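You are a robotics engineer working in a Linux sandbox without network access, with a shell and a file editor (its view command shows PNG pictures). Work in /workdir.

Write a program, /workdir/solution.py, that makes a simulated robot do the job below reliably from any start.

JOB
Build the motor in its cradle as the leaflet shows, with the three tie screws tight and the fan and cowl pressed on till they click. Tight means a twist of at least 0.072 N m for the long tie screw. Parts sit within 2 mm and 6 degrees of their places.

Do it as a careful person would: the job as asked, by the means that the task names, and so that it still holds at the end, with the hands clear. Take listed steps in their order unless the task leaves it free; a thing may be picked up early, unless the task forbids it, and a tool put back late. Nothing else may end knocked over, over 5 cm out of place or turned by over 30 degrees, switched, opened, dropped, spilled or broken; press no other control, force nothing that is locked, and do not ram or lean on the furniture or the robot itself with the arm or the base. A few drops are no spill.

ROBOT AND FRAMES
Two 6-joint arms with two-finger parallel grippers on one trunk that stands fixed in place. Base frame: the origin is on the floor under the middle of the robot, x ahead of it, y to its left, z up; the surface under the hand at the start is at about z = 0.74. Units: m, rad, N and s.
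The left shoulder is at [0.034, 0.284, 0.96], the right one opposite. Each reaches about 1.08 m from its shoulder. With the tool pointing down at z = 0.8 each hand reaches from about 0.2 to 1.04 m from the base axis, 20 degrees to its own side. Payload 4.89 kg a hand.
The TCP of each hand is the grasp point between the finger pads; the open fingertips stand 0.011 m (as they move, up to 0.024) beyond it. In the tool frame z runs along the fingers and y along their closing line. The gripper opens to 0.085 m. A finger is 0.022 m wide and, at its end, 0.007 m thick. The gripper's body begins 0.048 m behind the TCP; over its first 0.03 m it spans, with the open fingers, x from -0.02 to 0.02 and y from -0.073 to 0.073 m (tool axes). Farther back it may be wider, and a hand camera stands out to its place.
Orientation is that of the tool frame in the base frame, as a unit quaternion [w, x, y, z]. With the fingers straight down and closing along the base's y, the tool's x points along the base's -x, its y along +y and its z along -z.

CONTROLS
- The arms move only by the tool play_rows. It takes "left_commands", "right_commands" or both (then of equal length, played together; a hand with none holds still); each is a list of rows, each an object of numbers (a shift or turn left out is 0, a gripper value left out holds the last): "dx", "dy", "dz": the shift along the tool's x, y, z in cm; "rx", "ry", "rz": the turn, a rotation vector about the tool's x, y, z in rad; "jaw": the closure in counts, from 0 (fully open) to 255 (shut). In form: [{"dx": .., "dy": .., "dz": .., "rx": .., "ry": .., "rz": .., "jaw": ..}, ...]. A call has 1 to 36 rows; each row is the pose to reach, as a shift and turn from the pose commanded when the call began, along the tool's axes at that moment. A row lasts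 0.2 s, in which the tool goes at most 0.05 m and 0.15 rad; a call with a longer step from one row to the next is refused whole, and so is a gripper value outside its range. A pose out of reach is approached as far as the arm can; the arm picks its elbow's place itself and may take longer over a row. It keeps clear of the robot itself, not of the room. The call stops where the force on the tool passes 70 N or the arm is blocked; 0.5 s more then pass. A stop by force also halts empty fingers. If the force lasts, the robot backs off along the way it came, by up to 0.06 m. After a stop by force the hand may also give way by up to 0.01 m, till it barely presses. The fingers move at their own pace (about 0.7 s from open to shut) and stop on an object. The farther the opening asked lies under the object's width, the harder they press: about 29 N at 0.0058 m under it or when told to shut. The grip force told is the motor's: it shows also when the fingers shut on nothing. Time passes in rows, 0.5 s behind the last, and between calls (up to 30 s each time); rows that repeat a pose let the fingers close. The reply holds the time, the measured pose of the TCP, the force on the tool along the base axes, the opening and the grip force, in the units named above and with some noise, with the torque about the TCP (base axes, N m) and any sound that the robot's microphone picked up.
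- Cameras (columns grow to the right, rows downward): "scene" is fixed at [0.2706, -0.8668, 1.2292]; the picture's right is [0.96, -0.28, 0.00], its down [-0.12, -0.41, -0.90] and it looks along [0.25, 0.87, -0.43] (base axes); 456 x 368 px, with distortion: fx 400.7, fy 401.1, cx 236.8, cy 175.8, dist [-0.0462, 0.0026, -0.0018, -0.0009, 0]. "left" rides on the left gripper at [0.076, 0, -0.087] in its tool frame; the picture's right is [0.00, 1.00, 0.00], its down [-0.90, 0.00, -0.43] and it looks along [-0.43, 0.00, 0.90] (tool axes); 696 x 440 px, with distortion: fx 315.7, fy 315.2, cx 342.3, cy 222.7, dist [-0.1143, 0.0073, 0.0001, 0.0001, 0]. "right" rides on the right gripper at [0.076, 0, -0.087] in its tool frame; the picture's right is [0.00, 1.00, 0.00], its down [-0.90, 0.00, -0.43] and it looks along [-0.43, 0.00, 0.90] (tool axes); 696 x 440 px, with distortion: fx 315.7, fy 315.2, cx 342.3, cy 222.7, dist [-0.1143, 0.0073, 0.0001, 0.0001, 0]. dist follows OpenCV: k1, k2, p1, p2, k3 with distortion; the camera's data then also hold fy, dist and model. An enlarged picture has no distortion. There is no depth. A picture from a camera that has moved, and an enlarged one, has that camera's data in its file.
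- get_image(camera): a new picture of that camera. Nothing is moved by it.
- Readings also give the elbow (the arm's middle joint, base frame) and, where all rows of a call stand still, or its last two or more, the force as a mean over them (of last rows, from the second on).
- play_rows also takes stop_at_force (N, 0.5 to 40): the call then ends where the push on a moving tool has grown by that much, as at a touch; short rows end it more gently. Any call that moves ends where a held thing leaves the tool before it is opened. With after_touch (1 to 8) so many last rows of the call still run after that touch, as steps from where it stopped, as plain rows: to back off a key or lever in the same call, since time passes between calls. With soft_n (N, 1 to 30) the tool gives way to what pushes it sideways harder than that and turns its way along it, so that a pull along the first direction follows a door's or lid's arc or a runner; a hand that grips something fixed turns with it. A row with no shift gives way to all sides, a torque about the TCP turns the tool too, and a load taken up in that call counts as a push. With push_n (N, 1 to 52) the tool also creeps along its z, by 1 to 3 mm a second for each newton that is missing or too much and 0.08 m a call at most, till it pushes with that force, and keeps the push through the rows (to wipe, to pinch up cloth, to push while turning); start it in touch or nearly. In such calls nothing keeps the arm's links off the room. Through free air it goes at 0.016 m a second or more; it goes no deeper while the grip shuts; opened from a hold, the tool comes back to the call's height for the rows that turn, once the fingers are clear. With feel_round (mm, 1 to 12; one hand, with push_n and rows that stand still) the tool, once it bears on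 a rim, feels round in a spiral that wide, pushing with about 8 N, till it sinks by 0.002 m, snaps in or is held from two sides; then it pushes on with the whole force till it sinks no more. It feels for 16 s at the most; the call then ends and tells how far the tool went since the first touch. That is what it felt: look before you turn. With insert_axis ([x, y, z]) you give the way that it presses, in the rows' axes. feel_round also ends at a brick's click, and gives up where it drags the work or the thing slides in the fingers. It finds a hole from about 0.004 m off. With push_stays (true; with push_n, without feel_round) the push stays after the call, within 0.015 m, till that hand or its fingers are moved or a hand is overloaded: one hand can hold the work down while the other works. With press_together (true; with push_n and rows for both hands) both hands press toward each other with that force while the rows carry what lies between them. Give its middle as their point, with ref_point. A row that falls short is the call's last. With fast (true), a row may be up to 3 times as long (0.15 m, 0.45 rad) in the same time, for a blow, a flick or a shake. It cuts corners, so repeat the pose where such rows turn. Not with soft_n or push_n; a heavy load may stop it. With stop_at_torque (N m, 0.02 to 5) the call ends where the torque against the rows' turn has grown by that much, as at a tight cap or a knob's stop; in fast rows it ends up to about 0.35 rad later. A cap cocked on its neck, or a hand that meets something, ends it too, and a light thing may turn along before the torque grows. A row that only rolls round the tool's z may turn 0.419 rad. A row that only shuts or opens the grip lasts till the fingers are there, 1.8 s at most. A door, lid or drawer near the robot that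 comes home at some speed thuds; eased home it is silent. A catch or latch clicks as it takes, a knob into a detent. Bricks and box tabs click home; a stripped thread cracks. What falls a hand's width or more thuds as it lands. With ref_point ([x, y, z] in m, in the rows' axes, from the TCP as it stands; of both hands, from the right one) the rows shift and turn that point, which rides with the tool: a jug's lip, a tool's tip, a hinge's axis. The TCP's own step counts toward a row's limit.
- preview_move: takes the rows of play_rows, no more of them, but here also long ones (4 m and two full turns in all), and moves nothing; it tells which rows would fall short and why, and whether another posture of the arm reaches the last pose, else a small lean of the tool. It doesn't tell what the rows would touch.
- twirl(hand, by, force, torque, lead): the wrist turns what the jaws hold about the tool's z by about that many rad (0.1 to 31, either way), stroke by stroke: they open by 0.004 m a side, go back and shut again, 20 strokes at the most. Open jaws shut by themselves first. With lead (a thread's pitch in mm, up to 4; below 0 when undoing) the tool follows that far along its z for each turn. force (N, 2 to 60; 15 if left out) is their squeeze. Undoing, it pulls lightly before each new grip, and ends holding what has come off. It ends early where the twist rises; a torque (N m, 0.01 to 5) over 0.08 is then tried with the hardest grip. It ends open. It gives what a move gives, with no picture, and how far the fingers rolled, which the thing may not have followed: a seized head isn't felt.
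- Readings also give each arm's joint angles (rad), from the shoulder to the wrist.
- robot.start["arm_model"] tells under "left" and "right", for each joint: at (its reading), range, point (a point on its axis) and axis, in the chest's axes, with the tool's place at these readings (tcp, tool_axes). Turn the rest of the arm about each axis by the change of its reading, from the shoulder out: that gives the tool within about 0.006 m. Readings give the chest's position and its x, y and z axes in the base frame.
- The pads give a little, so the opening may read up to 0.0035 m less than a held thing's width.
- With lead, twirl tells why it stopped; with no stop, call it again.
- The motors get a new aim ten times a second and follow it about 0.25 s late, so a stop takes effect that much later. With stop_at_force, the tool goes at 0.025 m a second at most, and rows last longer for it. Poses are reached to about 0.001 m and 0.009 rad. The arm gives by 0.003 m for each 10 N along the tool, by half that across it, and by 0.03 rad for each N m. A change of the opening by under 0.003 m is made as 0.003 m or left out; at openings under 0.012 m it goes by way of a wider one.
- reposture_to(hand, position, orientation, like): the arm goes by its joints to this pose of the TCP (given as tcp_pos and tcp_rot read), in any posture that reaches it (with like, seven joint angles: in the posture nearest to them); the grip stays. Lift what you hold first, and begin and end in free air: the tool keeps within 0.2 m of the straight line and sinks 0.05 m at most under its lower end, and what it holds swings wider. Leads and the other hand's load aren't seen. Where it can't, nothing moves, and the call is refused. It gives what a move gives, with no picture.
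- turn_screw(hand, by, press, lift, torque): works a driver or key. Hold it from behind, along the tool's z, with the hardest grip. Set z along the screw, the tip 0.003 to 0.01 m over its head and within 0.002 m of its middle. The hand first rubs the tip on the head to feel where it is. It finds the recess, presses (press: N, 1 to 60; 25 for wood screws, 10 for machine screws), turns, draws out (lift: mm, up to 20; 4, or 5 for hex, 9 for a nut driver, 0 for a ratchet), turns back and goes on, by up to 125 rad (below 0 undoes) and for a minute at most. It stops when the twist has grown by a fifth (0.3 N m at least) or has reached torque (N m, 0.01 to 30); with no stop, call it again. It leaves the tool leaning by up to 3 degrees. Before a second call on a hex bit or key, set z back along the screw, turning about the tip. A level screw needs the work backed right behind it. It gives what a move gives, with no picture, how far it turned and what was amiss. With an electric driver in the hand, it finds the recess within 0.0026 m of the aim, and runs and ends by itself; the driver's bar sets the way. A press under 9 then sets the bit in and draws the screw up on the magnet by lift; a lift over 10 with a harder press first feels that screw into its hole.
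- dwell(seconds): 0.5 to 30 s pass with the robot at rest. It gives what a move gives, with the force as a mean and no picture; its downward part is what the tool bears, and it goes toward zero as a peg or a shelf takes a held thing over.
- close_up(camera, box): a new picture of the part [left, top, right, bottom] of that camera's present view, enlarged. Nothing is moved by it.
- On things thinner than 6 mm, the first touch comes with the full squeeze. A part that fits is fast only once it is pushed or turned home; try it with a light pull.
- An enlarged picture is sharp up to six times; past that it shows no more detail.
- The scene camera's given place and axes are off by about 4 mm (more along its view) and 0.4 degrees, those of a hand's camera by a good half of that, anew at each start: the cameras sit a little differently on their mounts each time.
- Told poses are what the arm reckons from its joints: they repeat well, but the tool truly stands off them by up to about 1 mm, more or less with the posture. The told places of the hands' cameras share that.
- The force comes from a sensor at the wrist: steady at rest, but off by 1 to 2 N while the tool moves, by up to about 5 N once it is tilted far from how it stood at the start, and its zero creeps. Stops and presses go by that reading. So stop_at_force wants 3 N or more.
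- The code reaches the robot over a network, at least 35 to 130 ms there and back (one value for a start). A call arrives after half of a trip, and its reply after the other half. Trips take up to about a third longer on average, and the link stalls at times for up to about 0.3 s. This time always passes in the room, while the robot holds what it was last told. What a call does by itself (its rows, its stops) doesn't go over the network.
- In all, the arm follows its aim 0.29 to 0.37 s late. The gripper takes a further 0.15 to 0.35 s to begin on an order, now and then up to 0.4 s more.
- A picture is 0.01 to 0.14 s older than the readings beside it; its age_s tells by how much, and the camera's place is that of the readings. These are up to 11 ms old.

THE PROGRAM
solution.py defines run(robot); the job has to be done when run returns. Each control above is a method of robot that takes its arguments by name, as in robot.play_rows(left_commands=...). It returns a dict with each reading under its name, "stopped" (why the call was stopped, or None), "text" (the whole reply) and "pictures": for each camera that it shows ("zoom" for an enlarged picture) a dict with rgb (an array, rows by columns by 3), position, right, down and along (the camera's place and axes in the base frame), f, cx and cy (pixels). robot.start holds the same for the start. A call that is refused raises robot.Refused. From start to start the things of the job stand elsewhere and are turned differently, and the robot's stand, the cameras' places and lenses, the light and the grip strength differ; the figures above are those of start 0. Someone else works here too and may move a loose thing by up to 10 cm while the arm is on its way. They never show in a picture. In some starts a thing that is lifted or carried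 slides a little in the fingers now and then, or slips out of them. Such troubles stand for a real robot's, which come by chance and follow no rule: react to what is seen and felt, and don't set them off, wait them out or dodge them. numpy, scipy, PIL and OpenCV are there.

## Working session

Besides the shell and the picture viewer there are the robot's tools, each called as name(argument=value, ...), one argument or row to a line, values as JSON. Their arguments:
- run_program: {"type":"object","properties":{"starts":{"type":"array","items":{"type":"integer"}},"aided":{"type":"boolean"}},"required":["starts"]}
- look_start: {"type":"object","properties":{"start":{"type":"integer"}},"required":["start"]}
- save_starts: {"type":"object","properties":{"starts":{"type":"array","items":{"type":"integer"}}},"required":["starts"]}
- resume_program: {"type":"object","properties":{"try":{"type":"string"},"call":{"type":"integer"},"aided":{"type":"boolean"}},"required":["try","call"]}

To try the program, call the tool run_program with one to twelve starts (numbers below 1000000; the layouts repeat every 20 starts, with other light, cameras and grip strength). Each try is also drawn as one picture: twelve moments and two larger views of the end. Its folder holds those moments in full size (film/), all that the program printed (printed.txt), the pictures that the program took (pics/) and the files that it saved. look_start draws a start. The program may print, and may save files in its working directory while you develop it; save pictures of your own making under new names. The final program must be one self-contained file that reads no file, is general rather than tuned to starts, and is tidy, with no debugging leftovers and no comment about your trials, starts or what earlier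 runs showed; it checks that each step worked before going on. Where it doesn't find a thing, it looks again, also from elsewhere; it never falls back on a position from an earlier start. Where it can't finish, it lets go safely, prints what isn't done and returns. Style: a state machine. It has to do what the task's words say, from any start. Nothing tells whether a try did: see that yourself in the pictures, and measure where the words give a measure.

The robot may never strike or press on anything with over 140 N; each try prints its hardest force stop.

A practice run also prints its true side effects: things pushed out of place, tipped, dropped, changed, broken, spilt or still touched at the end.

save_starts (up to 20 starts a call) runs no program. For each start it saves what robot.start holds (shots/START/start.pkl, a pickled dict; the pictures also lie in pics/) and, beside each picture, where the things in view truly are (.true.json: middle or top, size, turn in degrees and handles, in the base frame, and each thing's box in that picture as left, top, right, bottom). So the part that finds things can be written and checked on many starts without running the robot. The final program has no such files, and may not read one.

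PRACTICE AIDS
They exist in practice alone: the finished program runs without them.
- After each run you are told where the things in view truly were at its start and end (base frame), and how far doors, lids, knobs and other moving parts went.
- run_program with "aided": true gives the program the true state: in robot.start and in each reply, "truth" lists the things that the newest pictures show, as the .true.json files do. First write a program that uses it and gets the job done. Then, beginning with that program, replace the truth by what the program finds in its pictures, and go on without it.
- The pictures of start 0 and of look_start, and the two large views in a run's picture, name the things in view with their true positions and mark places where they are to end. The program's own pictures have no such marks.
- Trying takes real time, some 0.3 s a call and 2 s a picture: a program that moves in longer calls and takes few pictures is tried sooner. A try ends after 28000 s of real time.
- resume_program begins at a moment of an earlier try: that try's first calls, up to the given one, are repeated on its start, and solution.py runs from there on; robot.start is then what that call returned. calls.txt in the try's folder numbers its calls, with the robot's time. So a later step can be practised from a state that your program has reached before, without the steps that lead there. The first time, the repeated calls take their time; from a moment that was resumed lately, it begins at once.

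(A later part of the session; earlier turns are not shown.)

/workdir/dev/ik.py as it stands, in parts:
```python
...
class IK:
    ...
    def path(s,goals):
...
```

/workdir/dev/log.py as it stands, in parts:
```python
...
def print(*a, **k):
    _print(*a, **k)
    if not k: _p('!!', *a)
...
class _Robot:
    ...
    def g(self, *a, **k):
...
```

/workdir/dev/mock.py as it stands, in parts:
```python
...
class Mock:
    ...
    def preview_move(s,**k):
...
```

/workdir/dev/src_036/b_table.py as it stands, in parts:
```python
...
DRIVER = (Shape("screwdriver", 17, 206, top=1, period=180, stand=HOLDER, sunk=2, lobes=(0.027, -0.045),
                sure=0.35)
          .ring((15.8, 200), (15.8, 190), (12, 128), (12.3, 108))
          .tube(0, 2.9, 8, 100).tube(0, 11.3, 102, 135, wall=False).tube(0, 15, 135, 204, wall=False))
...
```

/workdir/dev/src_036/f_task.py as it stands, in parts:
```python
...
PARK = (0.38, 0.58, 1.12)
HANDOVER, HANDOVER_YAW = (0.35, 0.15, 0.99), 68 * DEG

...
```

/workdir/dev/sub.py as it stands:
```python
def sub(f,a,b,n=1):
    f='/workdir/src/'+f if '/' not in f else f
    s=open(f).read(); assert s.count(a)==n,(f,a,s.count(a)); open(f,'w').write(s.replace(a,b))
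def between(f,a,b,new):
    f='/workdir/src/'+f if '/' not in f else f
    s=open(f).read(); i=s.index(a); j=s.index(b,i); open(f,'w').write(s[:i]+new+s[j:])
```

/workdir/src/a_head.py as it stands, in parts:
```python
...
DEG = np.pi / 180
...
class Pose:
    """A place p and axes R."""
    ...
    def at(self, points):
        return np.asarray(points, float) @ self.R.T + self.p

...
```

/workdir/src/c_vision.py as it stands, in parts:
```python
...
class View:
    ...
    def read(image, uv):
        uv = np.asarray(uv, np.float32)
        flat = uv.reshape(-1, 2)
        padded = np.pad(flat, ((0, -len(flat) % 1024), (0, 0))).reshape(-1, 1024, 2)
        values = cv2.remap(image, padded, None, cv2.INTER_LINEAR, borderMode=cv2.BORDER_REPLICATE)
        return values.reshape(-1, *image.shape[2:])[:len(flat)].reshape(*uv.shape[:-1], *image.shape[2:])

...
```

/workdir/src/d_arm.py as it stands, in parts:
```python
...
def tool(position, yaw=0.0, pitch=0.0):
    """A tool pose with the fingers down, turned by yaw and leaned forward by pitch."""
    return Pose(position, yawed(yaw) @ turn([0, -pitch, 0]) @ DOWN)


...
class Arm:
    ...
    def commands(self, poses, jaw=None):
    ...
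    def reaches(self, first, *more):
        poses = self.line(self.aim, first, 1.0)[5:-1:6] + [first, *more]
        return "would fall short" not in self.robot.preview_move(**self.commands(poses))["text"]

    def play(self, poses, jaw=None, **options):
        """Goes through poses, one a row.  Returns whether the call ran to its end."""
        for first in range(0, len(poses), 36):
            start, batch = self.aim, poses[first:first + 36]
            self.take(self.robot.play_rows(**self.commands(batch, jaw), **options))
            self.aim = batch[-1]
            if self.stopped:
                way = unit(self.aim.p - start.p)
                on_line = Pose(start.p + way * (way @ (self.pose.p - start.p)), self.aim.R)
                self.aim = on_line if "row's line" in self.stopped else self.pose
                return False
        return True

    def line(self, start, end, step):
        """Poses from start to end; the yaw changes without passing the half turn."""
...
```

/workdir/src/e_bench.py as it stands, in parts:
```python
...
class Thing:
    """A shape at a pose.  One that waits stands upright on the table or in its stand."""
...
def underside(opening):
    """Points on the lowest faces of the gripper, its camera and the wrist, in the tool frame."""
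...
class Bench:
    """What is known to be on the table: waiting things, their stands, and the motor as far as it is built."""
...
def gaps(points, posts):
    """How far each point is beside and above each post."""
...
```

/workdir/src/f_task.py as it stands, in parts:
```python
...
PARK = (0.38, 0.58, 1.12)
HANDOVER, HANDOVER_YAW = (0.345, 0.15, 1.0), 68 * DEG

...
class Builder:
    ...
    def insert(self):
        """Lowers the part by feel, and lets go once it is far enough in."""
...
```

```bash
cd /workdir; python3 - <<'E'
import sys; sys.path.insert(0,'dev')
from sub import sub,between
between('d_arm.py','    def reaches(self','    def play(self','''    def reaches(self, *goals):
        poses = []
        for start, goal in zip((self.aim, *goals), goals):
            poses += self.line(start, goal, 1.0)[::-8][::-1]
        return "would fall short" not in self.robot.preview_move(**self.commands(poses))["text"]

''')
E
cat > /tmp/a.py <<'E'
import glob
for f in sorted(glob.glob('/workdir/src/[a-z]_*.py')): exec(open(f).read())
b=Bench(); b.loose.append(Thing(DRIVER,Pose([.518,-.299,.742])))
posts=b.posts()
for H in [(0.35,0.15,.99),(0.345,0.15,1.0),(.33,.15,1.0),(.34,.13,1.0),(.35,.15,1.03)]:
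  for Y in (68,75):
    r=[]
    for p in range(0,-121,-15):
        pts=tool(np.multiply(H,[1,-1,1]),-Y*DEG,p*DEG).at(underside(0.005)); g=np.maximum(*gaps(pts,posts)).min(1); r.append('%d/%d'%(g.min()*1000,g.argmin()//90))
    print(H,Y,r)
E
python3 /tmp/a.py; ls v | tail -30
```

```text
(0.35, 0.15, 0.99) 68 ['151/5', '135/5', '120/6', '97/7', '41/7', '-3/7', '3/7', '9/7', '1/7']
(0.35, 0.15, 0.99) 75 ['153/5', '137/6', '122/6', '97/7', '41/7', '9/7', '-1/7', '1/7', '0/7']
(0.345, 0.15, 1.0) 68 ['155/5', '139/5', '124/6', '107/7', '51/7', '-4/7', '3/7', '9/7', '9/7']
(0.345, 0.15, 1.0) 75 ['157/5', '141/6', '126/6', '107/7', '51/7', '11/7', '3/7', '6/7', '8/7']
(0.33, 0.15, 1.0) 68 ['167/5', '151/5', '136/6', '107/7', '51/7', '-4/7', '10/7', '16/7', '9/7']
(0.33, 0.15, 1.0) 75 ['169/5', '153/6', '138/6', '107/7', '51/7', '21/7', '18/7', '20/7', '18/7']
(0.34, 0.13, 1.0) 68 ['172/5', '155/5', '141/6', '107/7', '51/7', '3/7', '24/7', '30/7', '21/7']
(0.34, 0.13, 1.0) 75 ['173/5', '158/6', '142/6', '107/7', '51/7', '3/7', '15/7', '20/7', '13/7']
(0.35, 0.15, 1.03) 68 ['164/5', '147/5', '125/5', '117/5', '81/7', '25/7', '3/7', '16/7', '15/7']
(0.35, 0.15, 1.03) 75 ['159/4', '147/5', '128/5', '123/5', '81/7', '25/7', '-1/7', '9/7', '15/7']
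a.jpg
a.png
b.jpg
b.png
c.png
sc0.png
sc1.png
```

```bash
cd /workdir; python3 - <<'E'
import sys; sys.path.insert(0,'dev')
from sub import sub,between
sub('f_task.py',"HANDOVER, HANDOVER_YAW = (0.345, 0.15, 1.0)","HANDOVER, HANDOVER_YAW = (0.35, 0.15, 0.99)")
E
cp dev/cfg.py dev/cfg_036.py; cat > dev/cfg.py <<'E'
PLAN = {}
LIMIT = {None: 2400}
NO_TIGHTEN = []
E
export OMP_NUM_THREADS=1; python3 dev/mock.py 9 6 9 | grep -v " ok " | cut -c1-200; dev/build.sh dev/key_table.py dev/log.py dev/inject.py dev/cfg.py; python3 -m pyflakes solution.py 2>/dev/null | head; python3 -c "
import ast;ast.parse(open('solution.py').read())"
```

```text
(no output)
```

run_program(
  starts=[23,26,28,29,31,32,33,34],
  aided=true,
)

```text
start 23: the program ran to its end; ended at 1544 s after 516 calls; force stops 0; side effects: none; picture: runs/037_start23/film.png
truly, at the start (base frame, m): round motor flange middle [0.318, 0.199, 0.752], turned -106.0 degrees; small sealed bearing middle [0.32, 0.335, 0.744], turned -126.0 degrees; small sealed bearing middle [0.293, 0.397, 0.744], turned -94.0 degrees; finned motor stator middle [0.538, 0.16, 0.773], turned -58.0 degrees; motor rotor middle [0.495, 0.315, 0.81], turned -90.0 degrees; motor end shield middle [0.401, -0.088, 0.759], turned -127.0 degrees; rubber shaft seal middle [0.328, -0.246, 0.744], turned -121.0 degrees; long tie screw middle [0.525, -0.127, 0.776], turned -90.0 degrees; long tie screw middle [0.525, -0.165, 0.776], turned -90.0 degrees; long tie screw middle [0.525, -0.203, 0.776], turned -90.0 degrees; cooling fan middle [0.423, -0.246, 0.746], turned -109.0 degrees; fan cowl middle [0.364, -0.362, 0.76], turned -83.0 degrees; cross screwdriver middle [0.518, -0.295, 0.845], turned 102.0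 degrees; masking tape middle [0.805, -0.335, 0.752], turned -84.0 degrees; marker pen middle [0.805, -0.505, 0.749], turned -25.0 degrees; leaflet middle [0.767, 0.086, 0.873], turned -97.0 degrees
truly, at the end (base frame, m): round motor flange middle [0.455, 0.025, 0.783], turned -90.0 degrees; small sealed bearing middle [0.455, 0.025, 0.791], turned -126.0 degrees; small sealed bearing middle [0.455, 0.026, 0.848], turned -72.0 degrees; finned motor stator middle [0.455, 0.025, 0.814], turned -59.0 degrees; motor rotor middle [0.455, 0.025, 0.82], turned -91.0 degrees; motor end shield middle [0.461, 0.025, 0.846], turned -91.0 degrees; rubber shaft seal middle [0.455, 0.025, 0.869], turned -121.0 degrees; long tie screw middle [0.436, 0.058, 0.824], turned 93.0 degrees; long tie screw middle [0.436, -0.008, 0.824], turned 113.0 degrees; long tie screw middle [0.493, 0.025, 0.823], turned -171.0 degrees; cooling fan middle [0.455, 0.025, 0.88], turned -90.0 degrees; fan cowl middle [0.455, 0.025, 0.873], turned -90.0 degrees; cross screwdriver middle [0.518, -0.295, 0.845], turned 112.0 degrees
the bearing isn't where it was; trying again
The motor is built.
calls 516 t 1543.9 todo []

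start 26: the program ran to its end; ended at 1302 s after 439 calls; force stops 0; side effects: none; picture: runs/037_start26/film.png
truly, at the start (base frame, m): round motor flange middle [0.321, 0.121, 0.752], turned -125.0 degrees; small sealed bearing middle [0.285, 0.296, 0.744], turned -68.0 degrees; small sealed bearing middle [0.398, 0.396, 0.744], turned -105.0 degrees; finned motor stator middle [0.583, 0.18, 0.773], turned -109.0 degrees; motor rotor middle [0.495, 0.315, 0.81], turned -90.0 degrees; motor end shield middle [0.35, -0.067, 0.759], turned -129.0 degrees; rubber shaft seal middle [0.404, -0.285, 0.744], turned -106.0 degrees; long tie screw middle [0.525, -0.127, 0.776], turned -90.0 degrees; long tie screw middle [0.525, -0.165, 0.776], turned -90.0 degrees; long tie screw middle [0.525, -0.203, 0.776], turned -90.0 degrees; cooling fan middle [0.377, -0.201, 0.746], turned -57.0 degrees; fan cowl middle [0.359, -0.353, 0.76], turned -84.0 degrees; cross screwdriver middle [0.518, -0.295, 0.845], turned 101.0 degrees; leaflet middle [0.737, 0.075, 0.873], turned -91.0 degrees
truly, at the end (base frame, m): round motor flange middle [0.455, 0.025, 0.783], turned -90.0 degrees; small sealed bearing middle [0.455, 0.025, 0.791], turned -68.0 degrees; small sealed bearing middle [0.455, 0.025, 0.848], turned -106.0 degrees; finned motor stator middle [0.455, 0.025, 0.814], turned -109.0 degrees; motor rotor middle [0.455, 0.025, 0.82], turned -91.0 degrees; motor end shield middle [0.461, 0.025, 0.846], turned -91.0 degrees; rubber shaft seal middle [0.455, 0.025, 0.869], turned -105.0 degrees; long tie screw middle [0.436, 0.058, 0.824], turned 159.0 degrees; long tie screw middle [0.436, -0.008, 0.824], turned 95.0 degrees; long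 tie screw middle [0.493, 0.025, 0.823], turned -75.0 degrees; cooling fan middle [0.455, 0.025, 0.88], turned -45.0 degrees; fan cowl middle [0.455, 0.025, 0.873], turned -90.0 degrees; cross screwdriver middle [0.518, -0.295, 0.845], turned 113.0 degrees
The motor is built.
calls 439 t 1302.0 todo []

start 28: the program ran to its end; ended at 1402 s after 452 calls; force stops 0; side effects: none; picture: runs/037_start28/film.png
truly, at the start (base frame, m): round motor flange middle [0.324, 0.208, 0.752], turned -86.0 degrees; small sealed bearing middle [0.43, 0.317, 0.744], turned -107.0 degrees; small sealed bearing middle [0.36, 0.428, 0.744], turned -106.0 degrees; finned motor stator middle [0.623, 0.064, 0.773], turned -82.0 degrees; motor rotor middle [0.495, 0.315, 0.81], turned -90.0 degrees; motor end shield middle [0.334, -0.052, 0.759], turned -126.0 degrees; rubber shaft seal middle [0.391, -0.269, 0.744], turned -99.0 degrees; long tie screw middle [0.525, -0.127, 0.776], turned -90.0 degrees; long tie screw middle [0.525, -0.165, 0.776], turned -90.0 degrees; long tie screw middle [0.525, -0.203, 0.776], turned -90.0 degrees; cooling fan middle [0.344, -0.149, 0.746], turned -100.0 degrees; fan cowl middle [0.284, -0.322, 0.76], turned -88.0 degrees; cross screwdriver middle [0.518, -0.295, 0.845], turned 101.0 degrees; masking tape middle [0.805, -0.335, 0.752], turned -84.0 degrees; leaflet middle [0.797, -0.005, 0.873], turned -89.0 degrees; marker pen middle [0.805, -0.505, 0.749], turned -25.0 degrees
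truly, at the end (base frame, m): round motor flange middle [0.455, 0.025, 0.783], turned -90.0 degrees; small sealed bearing middle [0.455, 0.025, 0.791], turned -138.0 degrees; small sealed bearing middle [0.455, 0.025, 0.848], turned -104.0 degrees; finned motor stator middle [0.455, 0.025, 0.814], turned -82.0 degrees; motor rotor middle [0.455, 0.025, 0.82], turned -90.0 degrees; motor end shield middle [0.462, 0.025, 0.846], turned -90.0 degrees; rubber shaft seal middle [0.455, 0.025, 0.869], turned -106.0 degrees; long tie screw middle [0.436, -0.008, 0.824], turned 116.0 degrees; long tie screw middle [0.493, 0.025, 0.823], turned -72.0 degrees; long tie screw middle [0.436, 0.058, 0.824], turned 58.0 degrees; cooling fan middle [0.455, 0.025, 0.88], turned -90.0 degrees; fan cowl middle [0.455, 0.025, 0.873], turned -90.0 degrees; cross screwdriver middle [0.516, -0.295, 0.845], turned 92.0 degrees
The motor is built.
calls 452 t 1402.4 todo []

start 29: the program ran to its end; ended at 1584 s after 514 calls; force stops 0; side effects: none; picture: runs/037_start29/film.png
truly, at the start (base frame, m): round motor flange middle [0.312, 0.21, 0.752], turned -97.0 degrees; small sealed bearing middle [0.309, 0.353, 0.744], turned -97.0 degrees; small sealed bearing middle [0.408, 0.382, 0.744], turned -52.0 degrees; finned motor stator middle [0.596, 0.107, 0.773], turned -56.0 degrees; motor rotor middle [0.495, 0.315, 0.81], turned -90.0 degrees; motor end shield middle [0.431, -0.156, 0.759], turned -98.0 degrees; rubber shaft seal middle [0.284, -0.134, 0.744], turned -91.0 degrees; long tie screw middle [0.525, -0.127, 0.776], turned -90.0 degrees; long tie screw middle [0.525, -0.165, 0.776], turned -90.0 degrees; long tie screw middle [0.525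, -0.203, 0.776], turned -90.0 degrees; cooling fan middle [0.4, -0.263, 0.746], turned -123.0 degrees; fan cowl middle [0.418, -0.385, 0.76], turned -119.0 degrees; cross screwdriver middle [0.518, -0.295, 0.845], turned 101.0 degrees; masking tape middle [0.805, -0.335, 0.752], turned -84.0 degrees; leaflet middle [0.814, -0.006, 0.873], turned -92.0 degrees; marker pen middle [0.805, -0.505, 0.749], turned -25.0 degrees
truly, at the end (base frame, m): round motor flange middle [0.455, 0.025, 0.783], turned -90.0 degrees; small sealed bearing middle [0.455, 0.025, 0.791], turned -111.0 degrees; small sealed bearing middle [0.455, 0.025, 0.848], turned -53.0 degrees; finned motor stator middle [0.455, 0.025, 0.814], turned -57.0 degrees; motor rotor middle [0.455, 0.025, 0.82], turned -90.0 degrees; motor end shield middle [0.461, 0.025, 0.846], turned -91.0 degrees; rubber shaft seal middle [0.455, 0.025, 0.869], turned -115.0 degrees; long tie screw middle [0.493, 0.025, 0.823], turned -173.0 degrees; long tie screw middle [0.436, 0.058, 0.824], turned 64.0 degrees; long tie screw middle [0.436, -0.008, 0.824], turned 133.0 degrees; cooling fan middle [0.455, 0.025, 0.88], turned -135.0 degrees; fan cowl middle [0.455, 0.025, 0.873], turned -135.0 degrees; cross screwdriver middle [0.517, -0.294, 0.845], turned 114.0 degrees
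the bearing isn't where it was; trying again
the screwdriver sits askew in the fingers; trying again
The motor is built.
calls 514 t 1584.2 todo []

start 31: the program ran to its end; ended at 1439 s after 470 calls; force stops 0; side effects: none; picture: runs/037_start31/film.png
truly, at the start (base frame, m): round motor flange middle [0.354, 0.11, 0.752], turned -106.0 degrees; small sealed bearing middle [0.366, 0.242, 0.744], turned -52.0 degrees; small sealed bearing middle [0.433, 0.348, 0.744], turned -105.0 degrees; finned motor stator middle [0.549, 0.199, 0.773], turned -90.0 degrees; motor rotor middle [0.495, 0.315, 0.81], turned -90.0 degrees; motor end shield middle [0.356, -0.141, 0.759], turned -70.0 degrees; rubber shaft seal middle [0.292, -0.242, 0.744], turned -85.0 degrees; long tie screw middle [0.525, -0.127, 0.776], turned -90.0 degrees; long tie screw middle [0.525, -0.165, 0.776], turned -90.0 degrees; long tie screw middle [0.525, -0.203, 0.776], turned -90.0 degrees; cooling fan middle [0.41, -0.255, 0.746], turned -77.0 degrees; fan cowl middle [0.439, -0.356, 0.76], turned -61.0 degrees; cross screwdriver middle [0.518, -0.295, 0.845], turned 102.0 degrees; masking tape middle [0.805, -0.335, 0.752], turned -84.0 degrees; leaflet middle [0.76, 0.049, 0.873], turned -107.0 degrees; marker pen middle [0.805, -0.505, 0.749], turned -25.0 degrees
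truly, at the end (base frame, m): round motor flange middle [0.455, 0.025, 0.783], turned -90.0 degrees; small sealed bearing middle [0.455, 0.025, 0.791], turned -57.0 degrees; small sealed bearing middle [0.455, 0.025, 0.848], turned -105.0 degrees; finned motor stator middle [0.455, 0.025, 0.814], turned -91.0 degrees; motor rotor middle [0.455, 0.025, 0.82], turned -90.0 degrees; motor end shield middle [0.461, 0.025, 0.845], turned -91.0 degrees; rubber shaft seal middle [0.455, 0.025, 0.868], turned -82.0 degrees; long tie screw middle [0.493, 0.025, 0.823], turned -52.0 degrees; long tie screw middle [0.436, -0.008, 0.824], turned 84.0 degrees; long tie screw middle [0.436, 0.058, 0.824], turned 114.0 degrees; cooling fan middle [0.455, 0.025, 0.88], turned -90.0 degrees; fan cowl middle [0.455, 0.025, 0.873], turned -45.0 degrees; cross screwdriver middle [0.516, -0.293, 0.845], turned 82.0 degrees
the bearing isn't where it was; trying again
the screwdriver sits askew in the fingers; trying again
The motor is built.
calls 470 t 1439.0 todo []

start 32: the program ran to its end; ended at 1579 s after 518 calls; force stops 0; side effects: none; picture: runs/037_start32/film.png
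truly, at the start (base frame, m): round motor flange middle [0.37, 0.204, 0.752], turned -102.0 degrees; small sealed bearing middle [0.435, 0.345, 0.744], turned -76.0 degrees; small sealed bearing middle [0.38, 0.325, 0.744], turned -70.0 degrees; finned motor stator middle [0.508, 0.148, 0.773], turned -68.0 degrees; motor rotor middle [0.495, 0.315, 0.81], turned -90.0 degrees; motor end shield middle [0.452, -0.107, 0.759], turned -101.0 degrees; rubber shaft seal middle [0.414, -0.247, 0.744], turned -68.0 degrees; long tie screw middle [0.525, -0.127, 0.776], turned -90.0 degrees; long tie screw middle [0.525, -0.165, 0.776], turned -90.0 degrees; long tie screw middle [0.525, -0.203, 0.776], turned -90.0 degrees; cooling fan middle [0.342, -0.189, 0.746], turned -91.0 degrees; fan cowl middle [0.337, -0.326, 0.76], turned -62.0 degrees; cross screwdriver middle [0.518, -0.295, 0.845], turned 101.0 degrees; ear defenders middle [0.805, 0.475, 0.781], turned -75.0 degrees; masking tape middle [0.805, -0.335, 0.752], turned -84.0 degrees; leaflet middle [0.784, 0.0, 0.873], turned -87.0 degrees
truly, at the end (base frame, m): round motor flange middle [0.455, 0.025, 0.783], turned -90.0 degrees; small sealed bearing middle [0.455, 0.025, 0.848], turned -77.0 degrees; small sealed bearing middle [0.455, 0.025, 0.791], turned -69.0 degrees; finned motor stator middle [0.455, 0.025, 0.814], turned -69.0 degrees; motor rotor middle [0.455, 0.025, 0.82], turned -91.0 degrees; motor end shield middle [0.461, 0.025, 0.845], turned -91.0 degrees; rubber shaft seal middle [0.455, 0.025, 0.869], turned -21.0 degrees; long tie screw middle [0.493, 0.025, 0.823], turned -67.0 degrees; long tie screw middle [0.436, -0.008, 0.824], turned 102.0 degrees; long tie screw middle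 [0.436, 0.058, 0.824], turned 128.0 degrees; cooling fan middle [0.455, 0.025, 0.88], turned -90.0 degrees; fan cowl middle [0.455, 0.025, 0.873], turned -44.0 degrees; cross screwdriver middle [0.518, -0.295, 0.845], turned 103.0 degrees
the screwdriver didn't get the screw tight; trying again
the screwdriver sits askew in the fingers; trying again
the screwdriver sits askew in the fingers; trying again
the seal has slipped out of the fingers; trying again
The motor is built.
calls 518 t 1578.7 todo []

start 33: the program ran to its end; ended at 485 s after 270 calls; force stops 0; side effects: none; picture: runs/037_start33/film.png
truly, at the start (base frame, m): round motor flange middle [0.36, 0.107, 0.752], turned -74.0 degrees; small sealed bearing middle [0.413, 0.291, 0.744], turned -114.0 degrees; small sealed bearing middle [0.294, 0.362, 0.744], turned -117.0 degrees; finned motor stator middle [0.579, 0.096, 0.773], turned -61.0 degrees; motor rotor middle [0.495, 0.315, 0.81], turned -90.0 degrees; motor end shield middle [0.319, -0.016, 0.759], turned -78.0 degrees; rubber shaft seal middle [0.289, -0.185, 0.744], turned -129.0 degrees; long tie screw middle [0.525, -0.127, 0.776], turned -90.0 degrees; long tie screw middle [0.525, -0.165, 0.776], turned -90.0 degrees; long tie screw middle [0.525, -0.203, 0.776], turned -90.0 degrees; cooling fan middle [0.355, -0.137, 0.746], turned -73.0 degrees; fan cowl middle [0.326, -0.375, 0.76], turned -104.0 degrees; cross screwdriver middle [0.518, -0.295, 0.845], turned 102.0 degrees; masking tape middle [0.805, -0.335, 0.752], turned -84.0 degrees; leaflet middle [0.762, -0.019, 0.873], turned -97.0 degrees; marker pen middle [0.805, -0.505, 0.749], turned -25.0 degrees
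truly, at the end (base frame, m): round motor flange middle [0.455, 0.025, 0.783], turned -90.0 degrees; small sealed bearing middle [0.455, 0.025, 0.791], turned -114.0 degrees; small sealed bearing middle [0.455, 0.026, 0.848], turned -117.0 degrees; finned motor stator middle [0.455, 0.025, 0.814], turned -60.0 degrees; motor rotor middle [0.455, 0.025, 0.82], turned -90.0 degrees; motor end shield middle [0.461, 0.026, 0.846], turned -91.0 degrees; rubber shaft seal middle [0.289, -0.185, 0.744], turned -129.0 degrees; long tie screw middle [0.525, -0.127, 0.776], turned -90.0 degrees; long tie screw middle [0.525, -0.165, 0.776], turned -90.0 degrees; long tie screw middle [0.525, -0.203, 0.776], turned -90.0 degrees; cooling fan middle [0.355, -0.137, 0.746], turned -73.0 degrees; fan cowl middle [0.326, -0.375, 0.76], turned -104.0 degrees; cross screwdriver middle [0.518, -0.295, 0.845], turned 102.0 degrees
the stator isn't where it was; trying again
the tie screw isn't where it was; trying again
Stopped: the tie screw isn't to be found. Not done: tie screw, tie screw, tie screw, screwdriver, seal, fan, cowl
calls 270 t 485.0 todo ['tie screw', 'tie screw', 'tie screw', 'screwdriver', 'seal', 'fan', 'cowl']

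start 34: the program ran to its end; ended at 446 s after 251 calls; force stops 0; side effects: none; picture: runs/037_start34/film.png
truly, at the start (base frame, m): round motor flange middle [0.307, 0.149, 0.752], turned -81.0 degrees; small sealed bearing middle [0.409, 0.26, 0.744], turned -109.0 degrees; small sealed bearing middle [0.296, 0.306, 0.744], turned -53.0 degrees; finned motor stator middle [0.552, 0.161, 0.773], turned -96.0 degrees; motor rotor middle [0.495, 0.315, 0.81], turned -90.0 degrees; motor end shield middle [0.318, -0.161, 0.759], turned -86.0 degrees; rubber shaft seal middle [0.389, -0.273, 0.744], turned -92.0 degrees; long tie screw middle [0.525, -0.127, 0.776], turned -90.0 degrees; long tie screw middle [0.525, -0.165, 0.776], turned -90.0 degrees; long tie screw middle [0.525, -0.203, 0.776], turned -90.0 degrees; cooling fan middle [0.456, -0.289, 0.746], turned -88.0 degrees; fan cowl middle [0.455, -0.384, 0.76], turned -78.0 degrees; cross screwdriver middle [0.518, -0.295, 0.845], turned 101.0 degrees; ear defenders middle [0.805, 0.475, 0.781], turned -75.0 degrees; leaflet middle [0.755, -0.026, 0.873], turned -93.0 degrees; masking tape middle [0.805, -0.335, 0.752], turned -84.0 degrees
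truly, at the end (base frame, m): round motor flange middle [0.455, 0.025, 0.783], turned -90.0 degrees; small sealed bearing middle [0.455, 0.025, 0.791], turned -111.0 degrees; small sealed bearing middle [0.278, 0.24, 0.744], turned -67.0 degrees; finned motor stator middle [0.455, 0.025, 0.814], turned -96.0 degrees; motor rotor middle [0.495, 0.315, 0.81], turned -98.0 degrees; motor end shield middle [0.318, -0.161, 0.759], turned -86.0 degrees; rubber shaft seal middle [0.389, -0.273, 0.744], turned -92.0 degrees; long tie screw middle [0.525, -0.127, 0.776], turned -90.0 degrees; long tie screw middle [0.525, -0.165, 0.776], turned -90.0 degrees; long tie screw middle [0.525, -0.203, 0.776], turned -90.0 degrees; cooling fan middle [0.456, -0.289, 0.746], turned -88.0 degrees; fan cowl middle [0.455, -0.384, 0.76], turned -78.0 degrees; cross screwdriver middle [0.518, -0.295, 0.845], turned 101.0 degrees
the bearing isn't where it was; trying again
the stator has slipped out of the fingers; trying again
the rotor has slipped out of the fingers; trying again
Stopped: the rotor isn't to be found. Not done: rotor, bearing, end shield, tie screw, tie screw, tie screw, screwdriver, seal, fan, cowl
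calls 251 t 446.2 todo ['rotor', 'bearing', 'end shield', 'tie screw', 'tie screw', 'tie screw', 'screwdriver', 'seal', 'fan', 'cowl']
```

```bash
cd /workdir; python3 dev/sl.py 037_start33 "choose tie" | cut -c1-1500; grep -A1 "== survey" -m1 runs/037_start33/log.txt | head -1; grep "^    \[('" runs/037_start33/log.txt | head -1 | cut -c1-900; echo; python3 dev/sl.py 037_start34 "choose rotor" | cut -c1-1800
```

```text
[choose tie screw 229] [sight 230] m043 shield .70 [locate 233] m044 screw .34 d(5.1 -4.8 0.0) m045 screw .29 !! the tie screw isn't where it was; trying again [search 237] m046 screw .48 change m047 [] change m048 [58] change m049 [] change m050 [45] change m051 [42] change m052 [] change m053 [] change m054 [52] change m055 [] change m056 [] [give_up 268] !! Stopped: the tie screw isn't to be found. Not done: tie screw, tie screw, tie screw, screwdriver, seal, fan, cowl !! calls 270 t 485.0 todo ['tie screw', 'tie screw', 'tie screw', 'screwdriver', 'seal', 'fan', 'cowl']
== survey flange  (call 0, t 0)
    [('end shield', '(308.5 -11.7 -0.0)', np.float64(0.61)), ('seal', '(283.3 -177.8 -0.2)', np.float64(0.61)), ('bearing', '(409.5 295.6 -0.0)', np.float64(0.6)), ('bearing', '(291.4 368.0 0.2)', np.float64(0.6)), ('screwdriver', '(515.6 -297.2 1.8)', np.float64(0.59)), ('cowl', '(324.3 -374.7 -0.6)', np.float64(0.56)), ('cradle', '(450.5 29.2 -1.1)', np.float64(0.55)), ('tie screw', '(519.0 -121.5 3.1)', np.float64(0.53)), ('flange', '(356.1 111.6 -0.2)', np.float64(0.51)), ('fan', '(348.8 -130.5 -0.5)', np.float64(0.5)), ('tie screw', '(518.4 -196.8 3.0)', np.float64(0.49)), ('tie screw', '(518.7 -159.2 3.0)', np.float64(0.45)), ('rotor', '(492.6 318.7 4.3)', np.float64(0.4)), ('stator', '(577.8 98.1 -0.9)', np.float64(0.39))]


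[choose rotor 137] [sight 138] m025 stator .61 [locate 141] m026 rotor .61 m027 rotor .64 [grip 145] [carry 149] #150 (492.7 256.4 179.2) w0.0 the held thing left the tool;  T:rotor (494 289 97) y-80 t26 !! the rotor has slipped out of the fingers; trying again [search 150] m028 rotor .13 d(-4.9 -6.8 -0.3) change m029 [251] exam m030 0.37 at (222.7 -155.3 15.6) tilt 99 truth off [-271 -444  -81] t25 y-79 change m031 [977, 480, 139] exam m032 0.14 at (501.4 26.8 21.2) tilt 95 truth off [   7 -262  -76] t25 y-79 exam m033 0.21 at (535.6 654.9 15.2) tilt 95 truth off [ 42 366 -82] t25 y-79 change m034 [80] exam m035 0.11 at (490.2 265.3 18.4) tilt 80 truth off [ -4 -24 -79] t25 y-79 change m036 [229] #200 (525.2 343.7 207.5) w85.2 right hand out of reach, approached as far as the arm can: row 20 (row 20: joint 3 at its end (1 is at the shoulder); short by 0.028 m and 0.0 rad) exam m037 0.11 at (600.3 640.8 16.9) tilt 88 truth off [106 352 -80] t25 y-79 change m038 [205] #215 (518.4 349.1 207.2) w85.2 right hand out of reach, approached as far as the arm can: row 18 (row 18: joint 3 at its end (1 is at the shoulder); short by 0.005 m and 0.0 rad) exam m039 0.11 at (508.2 286.9 16.7) tilt 100 truth off [ 14  -2 -80] t25 y-79 change m040 [51] change m041 [181] exam m042 0.12 at (513.3 290.8 19.7) tilt 76 truth off [ 18 -24 -50] t0 y-98 change m043 [174] change m044 [101] #242 (518.6 351.2 200.4) w85.2 right hand out of reach, approached as far as the arm can: row 16 (row 16: joint 3 at its end (1 is at the shoulder); short by 0.024 m and 0.0 rad) exam m045 0.06 at (511.9 324.0 16.9) tilt 88 truth off [ 17   9 -53] t0 y-98 change m046 [] [give_up 249] !! Stopped: the rotor isn't to be found. Not done: rotor, bearing, end shield, tie screw, tie screw, tie screw, screwdriver, se
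```

```bash
cd /workdir; grep -E "fit m04[4-6]" runs/037_start33/log.txt | cut -c1-170; grep -B3 -A3 "truth rotor" runs/037_start34/log.txt | grep -A40 "#150" | grep -v preview | sed 's/M\[[^]]*\]//; s/lean([^)]*)//; s/play_rows//' | cut -c1-150; cat dev/mont.py; python3 dev/mont.py v/a.jpg 3 runs/037_start33/m04[456]*.jpg runs/037_start34/m028*.jpg runs/037_start34/m029*.jpg runs/037_start34/m031*.jpg
```

```text
   fit m044 tie screw score 0.34 at (524.1 -126.3 3.4) yaw 0.0 tilt (-0.0 -0.0) moved [ 5.07 -4.79  0.03] dyaw 0.0 measure
   fit m045 tie screw score 0.29 at (524.2 -126.0 3.4) yaw 0.0 tilt (0.0 -0.1) moved [ 0.08  0.24 -0.  ] dyaw 0.0 measure
   fit m046 tie screw score 0.48 at (523.8 -126.4 3.4) yaw 0.0 tilt (-0.0 0.4) moved [-0.29 -0.12  0.01] dyaw -0.0 verify
  #150 t250 l  n18  -> (492.7 256.4 179.2) h0.0  F[0.0, -3.9, 7.5]  w0.0 g32 stopped in row 6 (left hand): the held thing left the tool; the commanded
!! the rotor has slipped out of the fingers; trying again
    hold [ -0.02  -0.22 122.67] (0.0 0.0)
--
  #227 t395 l  n11  -> (544.1 261.3 181.1) h-0.0  F[-0.5, -0.2, -0.2]  w85.2 g0 
     truth rotor (495 315 70) yaw -98.0 tilt 0
  #230 t399 l  n12  -> (518.7 321.0 153.3) h-69.8  F[-0.2, -0.2, 0.0]  w85.2 g0 
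   exam m042 0.12 at (513.3 290.8 19.7) tilt 76 truth off [ 18 -24 -50] t0 y-98
  #232 t406 l  n14  -> (379.0 580.5 379.0) h0.0  F[0.1, -0.7, -1.3]  w85.2 g0 
import sys,cv2,numpy as np
def mont(out,files,cols,rot=False,scale=1.0,label=True):
    ims=[]
    for f in files:
        im=cv2.imread(f) if isinstance(f,str) else f
        if rot: im=im[::-1,::-1].copy()
        if scale!=1: im=cv2.resize(im,None,fx=scale,fy=scale,interpolation=cv2.INTER_AREA if scale<1 else cv2.INTER_CUBIC)
        if label and isinstance(f,str): cv2.putText(im,f.split('/')[-1][:-4],(3,14),0,0.5,(0,0,255),1)
        ims.append(im)
    H=max(i.shape[0] for i in ims);W=max(i.shape[1] for i in ims)
    rows=(len(ims)+cols-1)//cols
    M=np.zeros((rows*H,cols*W,3),np.uint8)
    for k,i in enumerate(ims): M[k//cols*H:k//cols*H+i.shape[0],k%cols*W:k%cols*W+i.shape[1]]=i
    cv2.imwrite(out,M)
if __name__=='__main__':
    a=sys.argv[1:]; rot='-r' in a; a=[x for x in a if x!='-r']
    mont(a[0],a[3:],int(a[1]),rot,float(a[2]))Traceback (most recent call last):
  File "/workdir/dev/mont.py", line 17, in <module>
    mont(a[0],a[3:],int(a[1]),rot,float(a[2]))
                                  ~~~~~^^^^^^
ValueError: could not convert string to float: 'runs/037_start33/m044_locate_screw.jpg'
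```

```bash
cd /workdir; python3 dev/mont.py v/a.jpg 3 0.75 runs/037_start33/m04[456]*.jpg runs/037_start34/m028*.jpg runs/037_start34/m029*.jpg runs/037_start34/m031*.jpg; sed -n '/== grip rotor/,/#152/p' runs/037_start34/log.txt | grep -v preview | sed 's/M\[[^]]*\]//; s/lean([^)]*)//; s/play_rows//' | cut -c1-150
```

```text
== grip rotor  (call 145, t 241)
  #146 t242 l  n2  -> (494.8 314.8 173.4) h-0.0  F[-0.2, 0.0, -0.1]  w23.3 g0 
  #147 t245 l  n10 {'stop_at_force': 6} -> (494.7 314.9 128.4) h-0.0  F[-0.3, -0.2, 0.3]  w23.3 g0 
  #148 t247 l  n1  -> (494.7 314.9 128.4) h-0.0  F[-0.2, -0.4, 0.3]  w8.9 g44 
     truth rotor (495 315 99) yaw -90.0 tilt 0
  #149 t249 l  n7  -> (494.9 315.0 182.4) h-0.0  F[0.0, -0.1, -3.0]  w8.9 g44 
    hold [ -0.02  -0.22 122.67] (0.0 0.0)
== carry rotor  (call 149, t 249)
     truth rotor (494 289 97) yaw -80.0 tilt 26
  #150 t250 l  n18  -> (492.7 256.4 179.2) h0.0  F[0.0, -3.9, 7.5]  w0.0 g32 stopped in row 6 (left hand): the held thing left the tool; the commanded
!! the rotor has slipped out of the fingers; trying again
    hold [ -0.02  -0.22 122.67] (0.0 0.0)
== search rotor  (call 150, t 250)
  #151 t252 l  n5  -> (492.8 258.3 236.0) h0.1  F[-0.3, 0.0, -0.5]  w0.0 g32 
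  #153 t256 l  n12  -> (472.2 375.9 288.4) h-69.9  F[-0.3, -0.3, -0.5]  w85.2 g0 
  #156 t260 l  n12  -> (488.5 316.4 312.6) h-0.0  F[-0.3, 0.0, -0.1]  w85.2 g0 
   fit m028 rotor score 0.13 at (489.6 307.9 5.4) yaw 0.0 tilt (0.1 -0.3) moved [-4.89 -6.8  -0.35] dyaw -0.0 verify
  #158 t262 l  n5  -> (504.2 258.7 284.0) h-0.0  F[-0.1, 0.1, 0.0]  w85.2 g0 
   change m029 [251]
  #162 t271 l  n16  -> (324.6 -138.1 182.6) h-0.0  F[0.1, 0.1, -0.2]  w85.2 g0 
  #165 t274 l  n12  -> (299.1 -198.0 154.6) h70.0  F[0.1, -0.1, -0.8]  w85.2 g0 
   exam m030 0.37 at (222.7 -155.3 15.6) tilt 99 truth off [-271 -444  -81] t25 y-79
  #167 t281 l  n12  -> (475.4 27.1 206.7) h0.2  F[-0.6, -0.3, -0.5]  w85.2 g0 
   change m031 [977, 480, 139]
  #173 t290 l  n4  -> (472.6 24.4 232.3) h0.2  F[-0.1, -0.1, -0.6]  w85.2 g0 
  #176 t294 l  n12  -> (446.5 83.3 204.8) h-69.8  F[-0.2, -0.6, -0.1]  w85.2 g0 
   exam m032 0.14 at (501.4 26.8 21.2) tilt 95 truth off [   7 -262  -76] t25 y-79
  #179 t305 l  n16  -> (593.4 510.9 181.9) h-0.1  F[-0.5, -1.0, -0.3]  w85.2 g0 
  #182 t308 l  n12  -> (567.9 570.1 154.0) h-69.8  F[-0.1, -0.4, -0.2]  w85.2 g0 
   exam m033 0.21 at (535.6 654.9 15.2) tilt 95 truth off [ 42 366 -82] t25 y-79
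  #184 t316 l  n16  -> (359.9 240.8 376.7) h-0.1  F[0.1, 0.0, -0.3]  w85.2 g0 
   change m034 [80]
  #188 t323 l  n12  -> (559.4 300.5 179.8) h0.2  F[-0.4, -0.2, -0.1]  w85.2 g0 
  #191 t326 l  n12  -> (533.3 360.4 152.9) h-69.9  F[-0.1, -0.4, 0.2]  w85.2 g0 
   exam m035 0.11 at (490.2 265.3 18.4) tilt 80 truth off [ -4 -24 -79] t25 y-79
  #193 t334 l  n14  -> (379.3 580.9 379.5) h-0.0  F[-0.2, -0.2, -0.3]  w85.2 g0 
  #194 t337 r  n13  -> (359.4 -239.7 379.2) h0.1  F[0.1, 0.0, 0.8]  w85.2 g0 
   change m036 [229]
  #200 t346 r  n24  -> (525.2 343.7 207.5) h0.1  F[-0.1, -0.3, 0.7]  w85.2 g0 right hand out of reach, approached as far as the arm can: row 20 (row 2
  #207 t350 r  n12  -> (515.8 341.7 216.7) h69.8  F[0.2, 0.4, 0.3]  w85.2 g0 
   exam m037 0.11 at (600.3 640.8 16.9) tilt 88 truth off [106 352 -80] t25 y-79
  #209 t358 r  n20  -> (450.1 -200.2 399.8) h0.1  F[0.3, 0.5, 0.5]  w85.2 g0 
   change m038 [205]
  #215 t367 r  n22  -> (518.4 349.1 207.2) h0.1  F[0.3, -0.1, 0.0]  w85.2 g0 right hand out of reach, approached as far as the arm can: row 18 (row 18
  #218 t370 r  n12  -> (502.4 359.1 156.2) h69.7  F[0.1, 0.0, 0.7]  w85.2 g0 
   exam m039 0.11 at (508.2 286.9 16.7) tilt 100 truth off [ 14  -2 -80] t25 y-79
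  #220 t381 r  n31  -> (378.4 -580.5 380.0) h0.1  F[0.7, 0.0, 0.7]  w85.2 g0 
  #221 t385 l  n15  -> (450.2 200.8 397.0) h-0.1  F[-0.6, 0.2, -0.5]  w85.2 g0 
   change m040 [51]
  #223 t388 l  n9  -> (399.6 381.0 358.5) h-0.1  F[-0.1, -0.3, -0.1]  w85.2 g0 
   change m041 [181]
  #227 t395 l  n11  -> (544.1 261.3 181.1) h-0.0  F[-0.5, -0.2, -0.2]  w85.2 g0 
     truth rotor (495 315 70) yaw -98.0 tilt 0
  #230 t399 l  n12  -> (518.7 321.0 153.3) h-69.8  F[-0.2, -0.2, 0.0]  w85.2 g0 
   exam m042 0.12 at (513.3 290.8 19.7) tilt 76 truth off [ 18 -24 -50] t0 y-98
  #232 t406 l  n14  -> (379.0 580.5 379.0) h0.0  F[0.1, -0.7, -1.3]  w85.2 g0 
  #233 t409 r  n9  -> (399.3 -380.5 359.6) h0.1  F[-0.1, -0.3, 0.5]  w85.2 g0 
   change m043 [174]
  #236 t413 r  n12  -> (400.0 -80.0 359.3) h0.1  F[0.4, -0.3, 0.4]  w85.2 g0 
   change m044 [101]
  #242 t421 r  n19  -> (518.6 351.2 200.4) h0.1  F[0.1, -0.4, 0.5]  w85.2 g0 right hand out of reach, approached as far as the arm can: row 16 (row 16
  #245 t424 r  n12  -> (506.6 343.4 156.6) h69.6  F[0.1, 0.3, 0.9]  w85.2 g0 
   exam m045 0.06 at (511.9 324.0 16.9) tilt 88 truth off [ 17   9 -53] t0 y-98
  #247 t435 r  n31  -> (377.5 -580.2 380.3) h-0.1  F[0.5, 0.4, 0.2]  w85.2 g0 
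  #248 t439 l  n18  -> (401.5 80.5 358.0) h-0.0  F[0.0, -0.3, -0.3]  w85.2 g0 
   change m046 []
== give_up rotor  (call 249, t 439)
!! Stopped: the rotor isn't to be found. Not done: rotor, bearing, end shield, tie screw, tie screw, tie screw, screwdriver, seal, fan, cowl
  #250 t442 l  n6  -> (401.1 80.9 437.9) h-0.0  F[-0.3, -0.1, -0.7]  w85.2 g0 
  #251 t446 l  n18  -> (379.5 580.8 379.4) h-0.0  F[-0.5, -0.5, -0.6]  w85.2 g0 
!! calls 251 t 446.2 todo ['rotor', 'bearing', 'end shield', 'tie screw', 'tie screw', 'tie screw', 'screwdriver', 'seal', 'fan', 'cowl']
```

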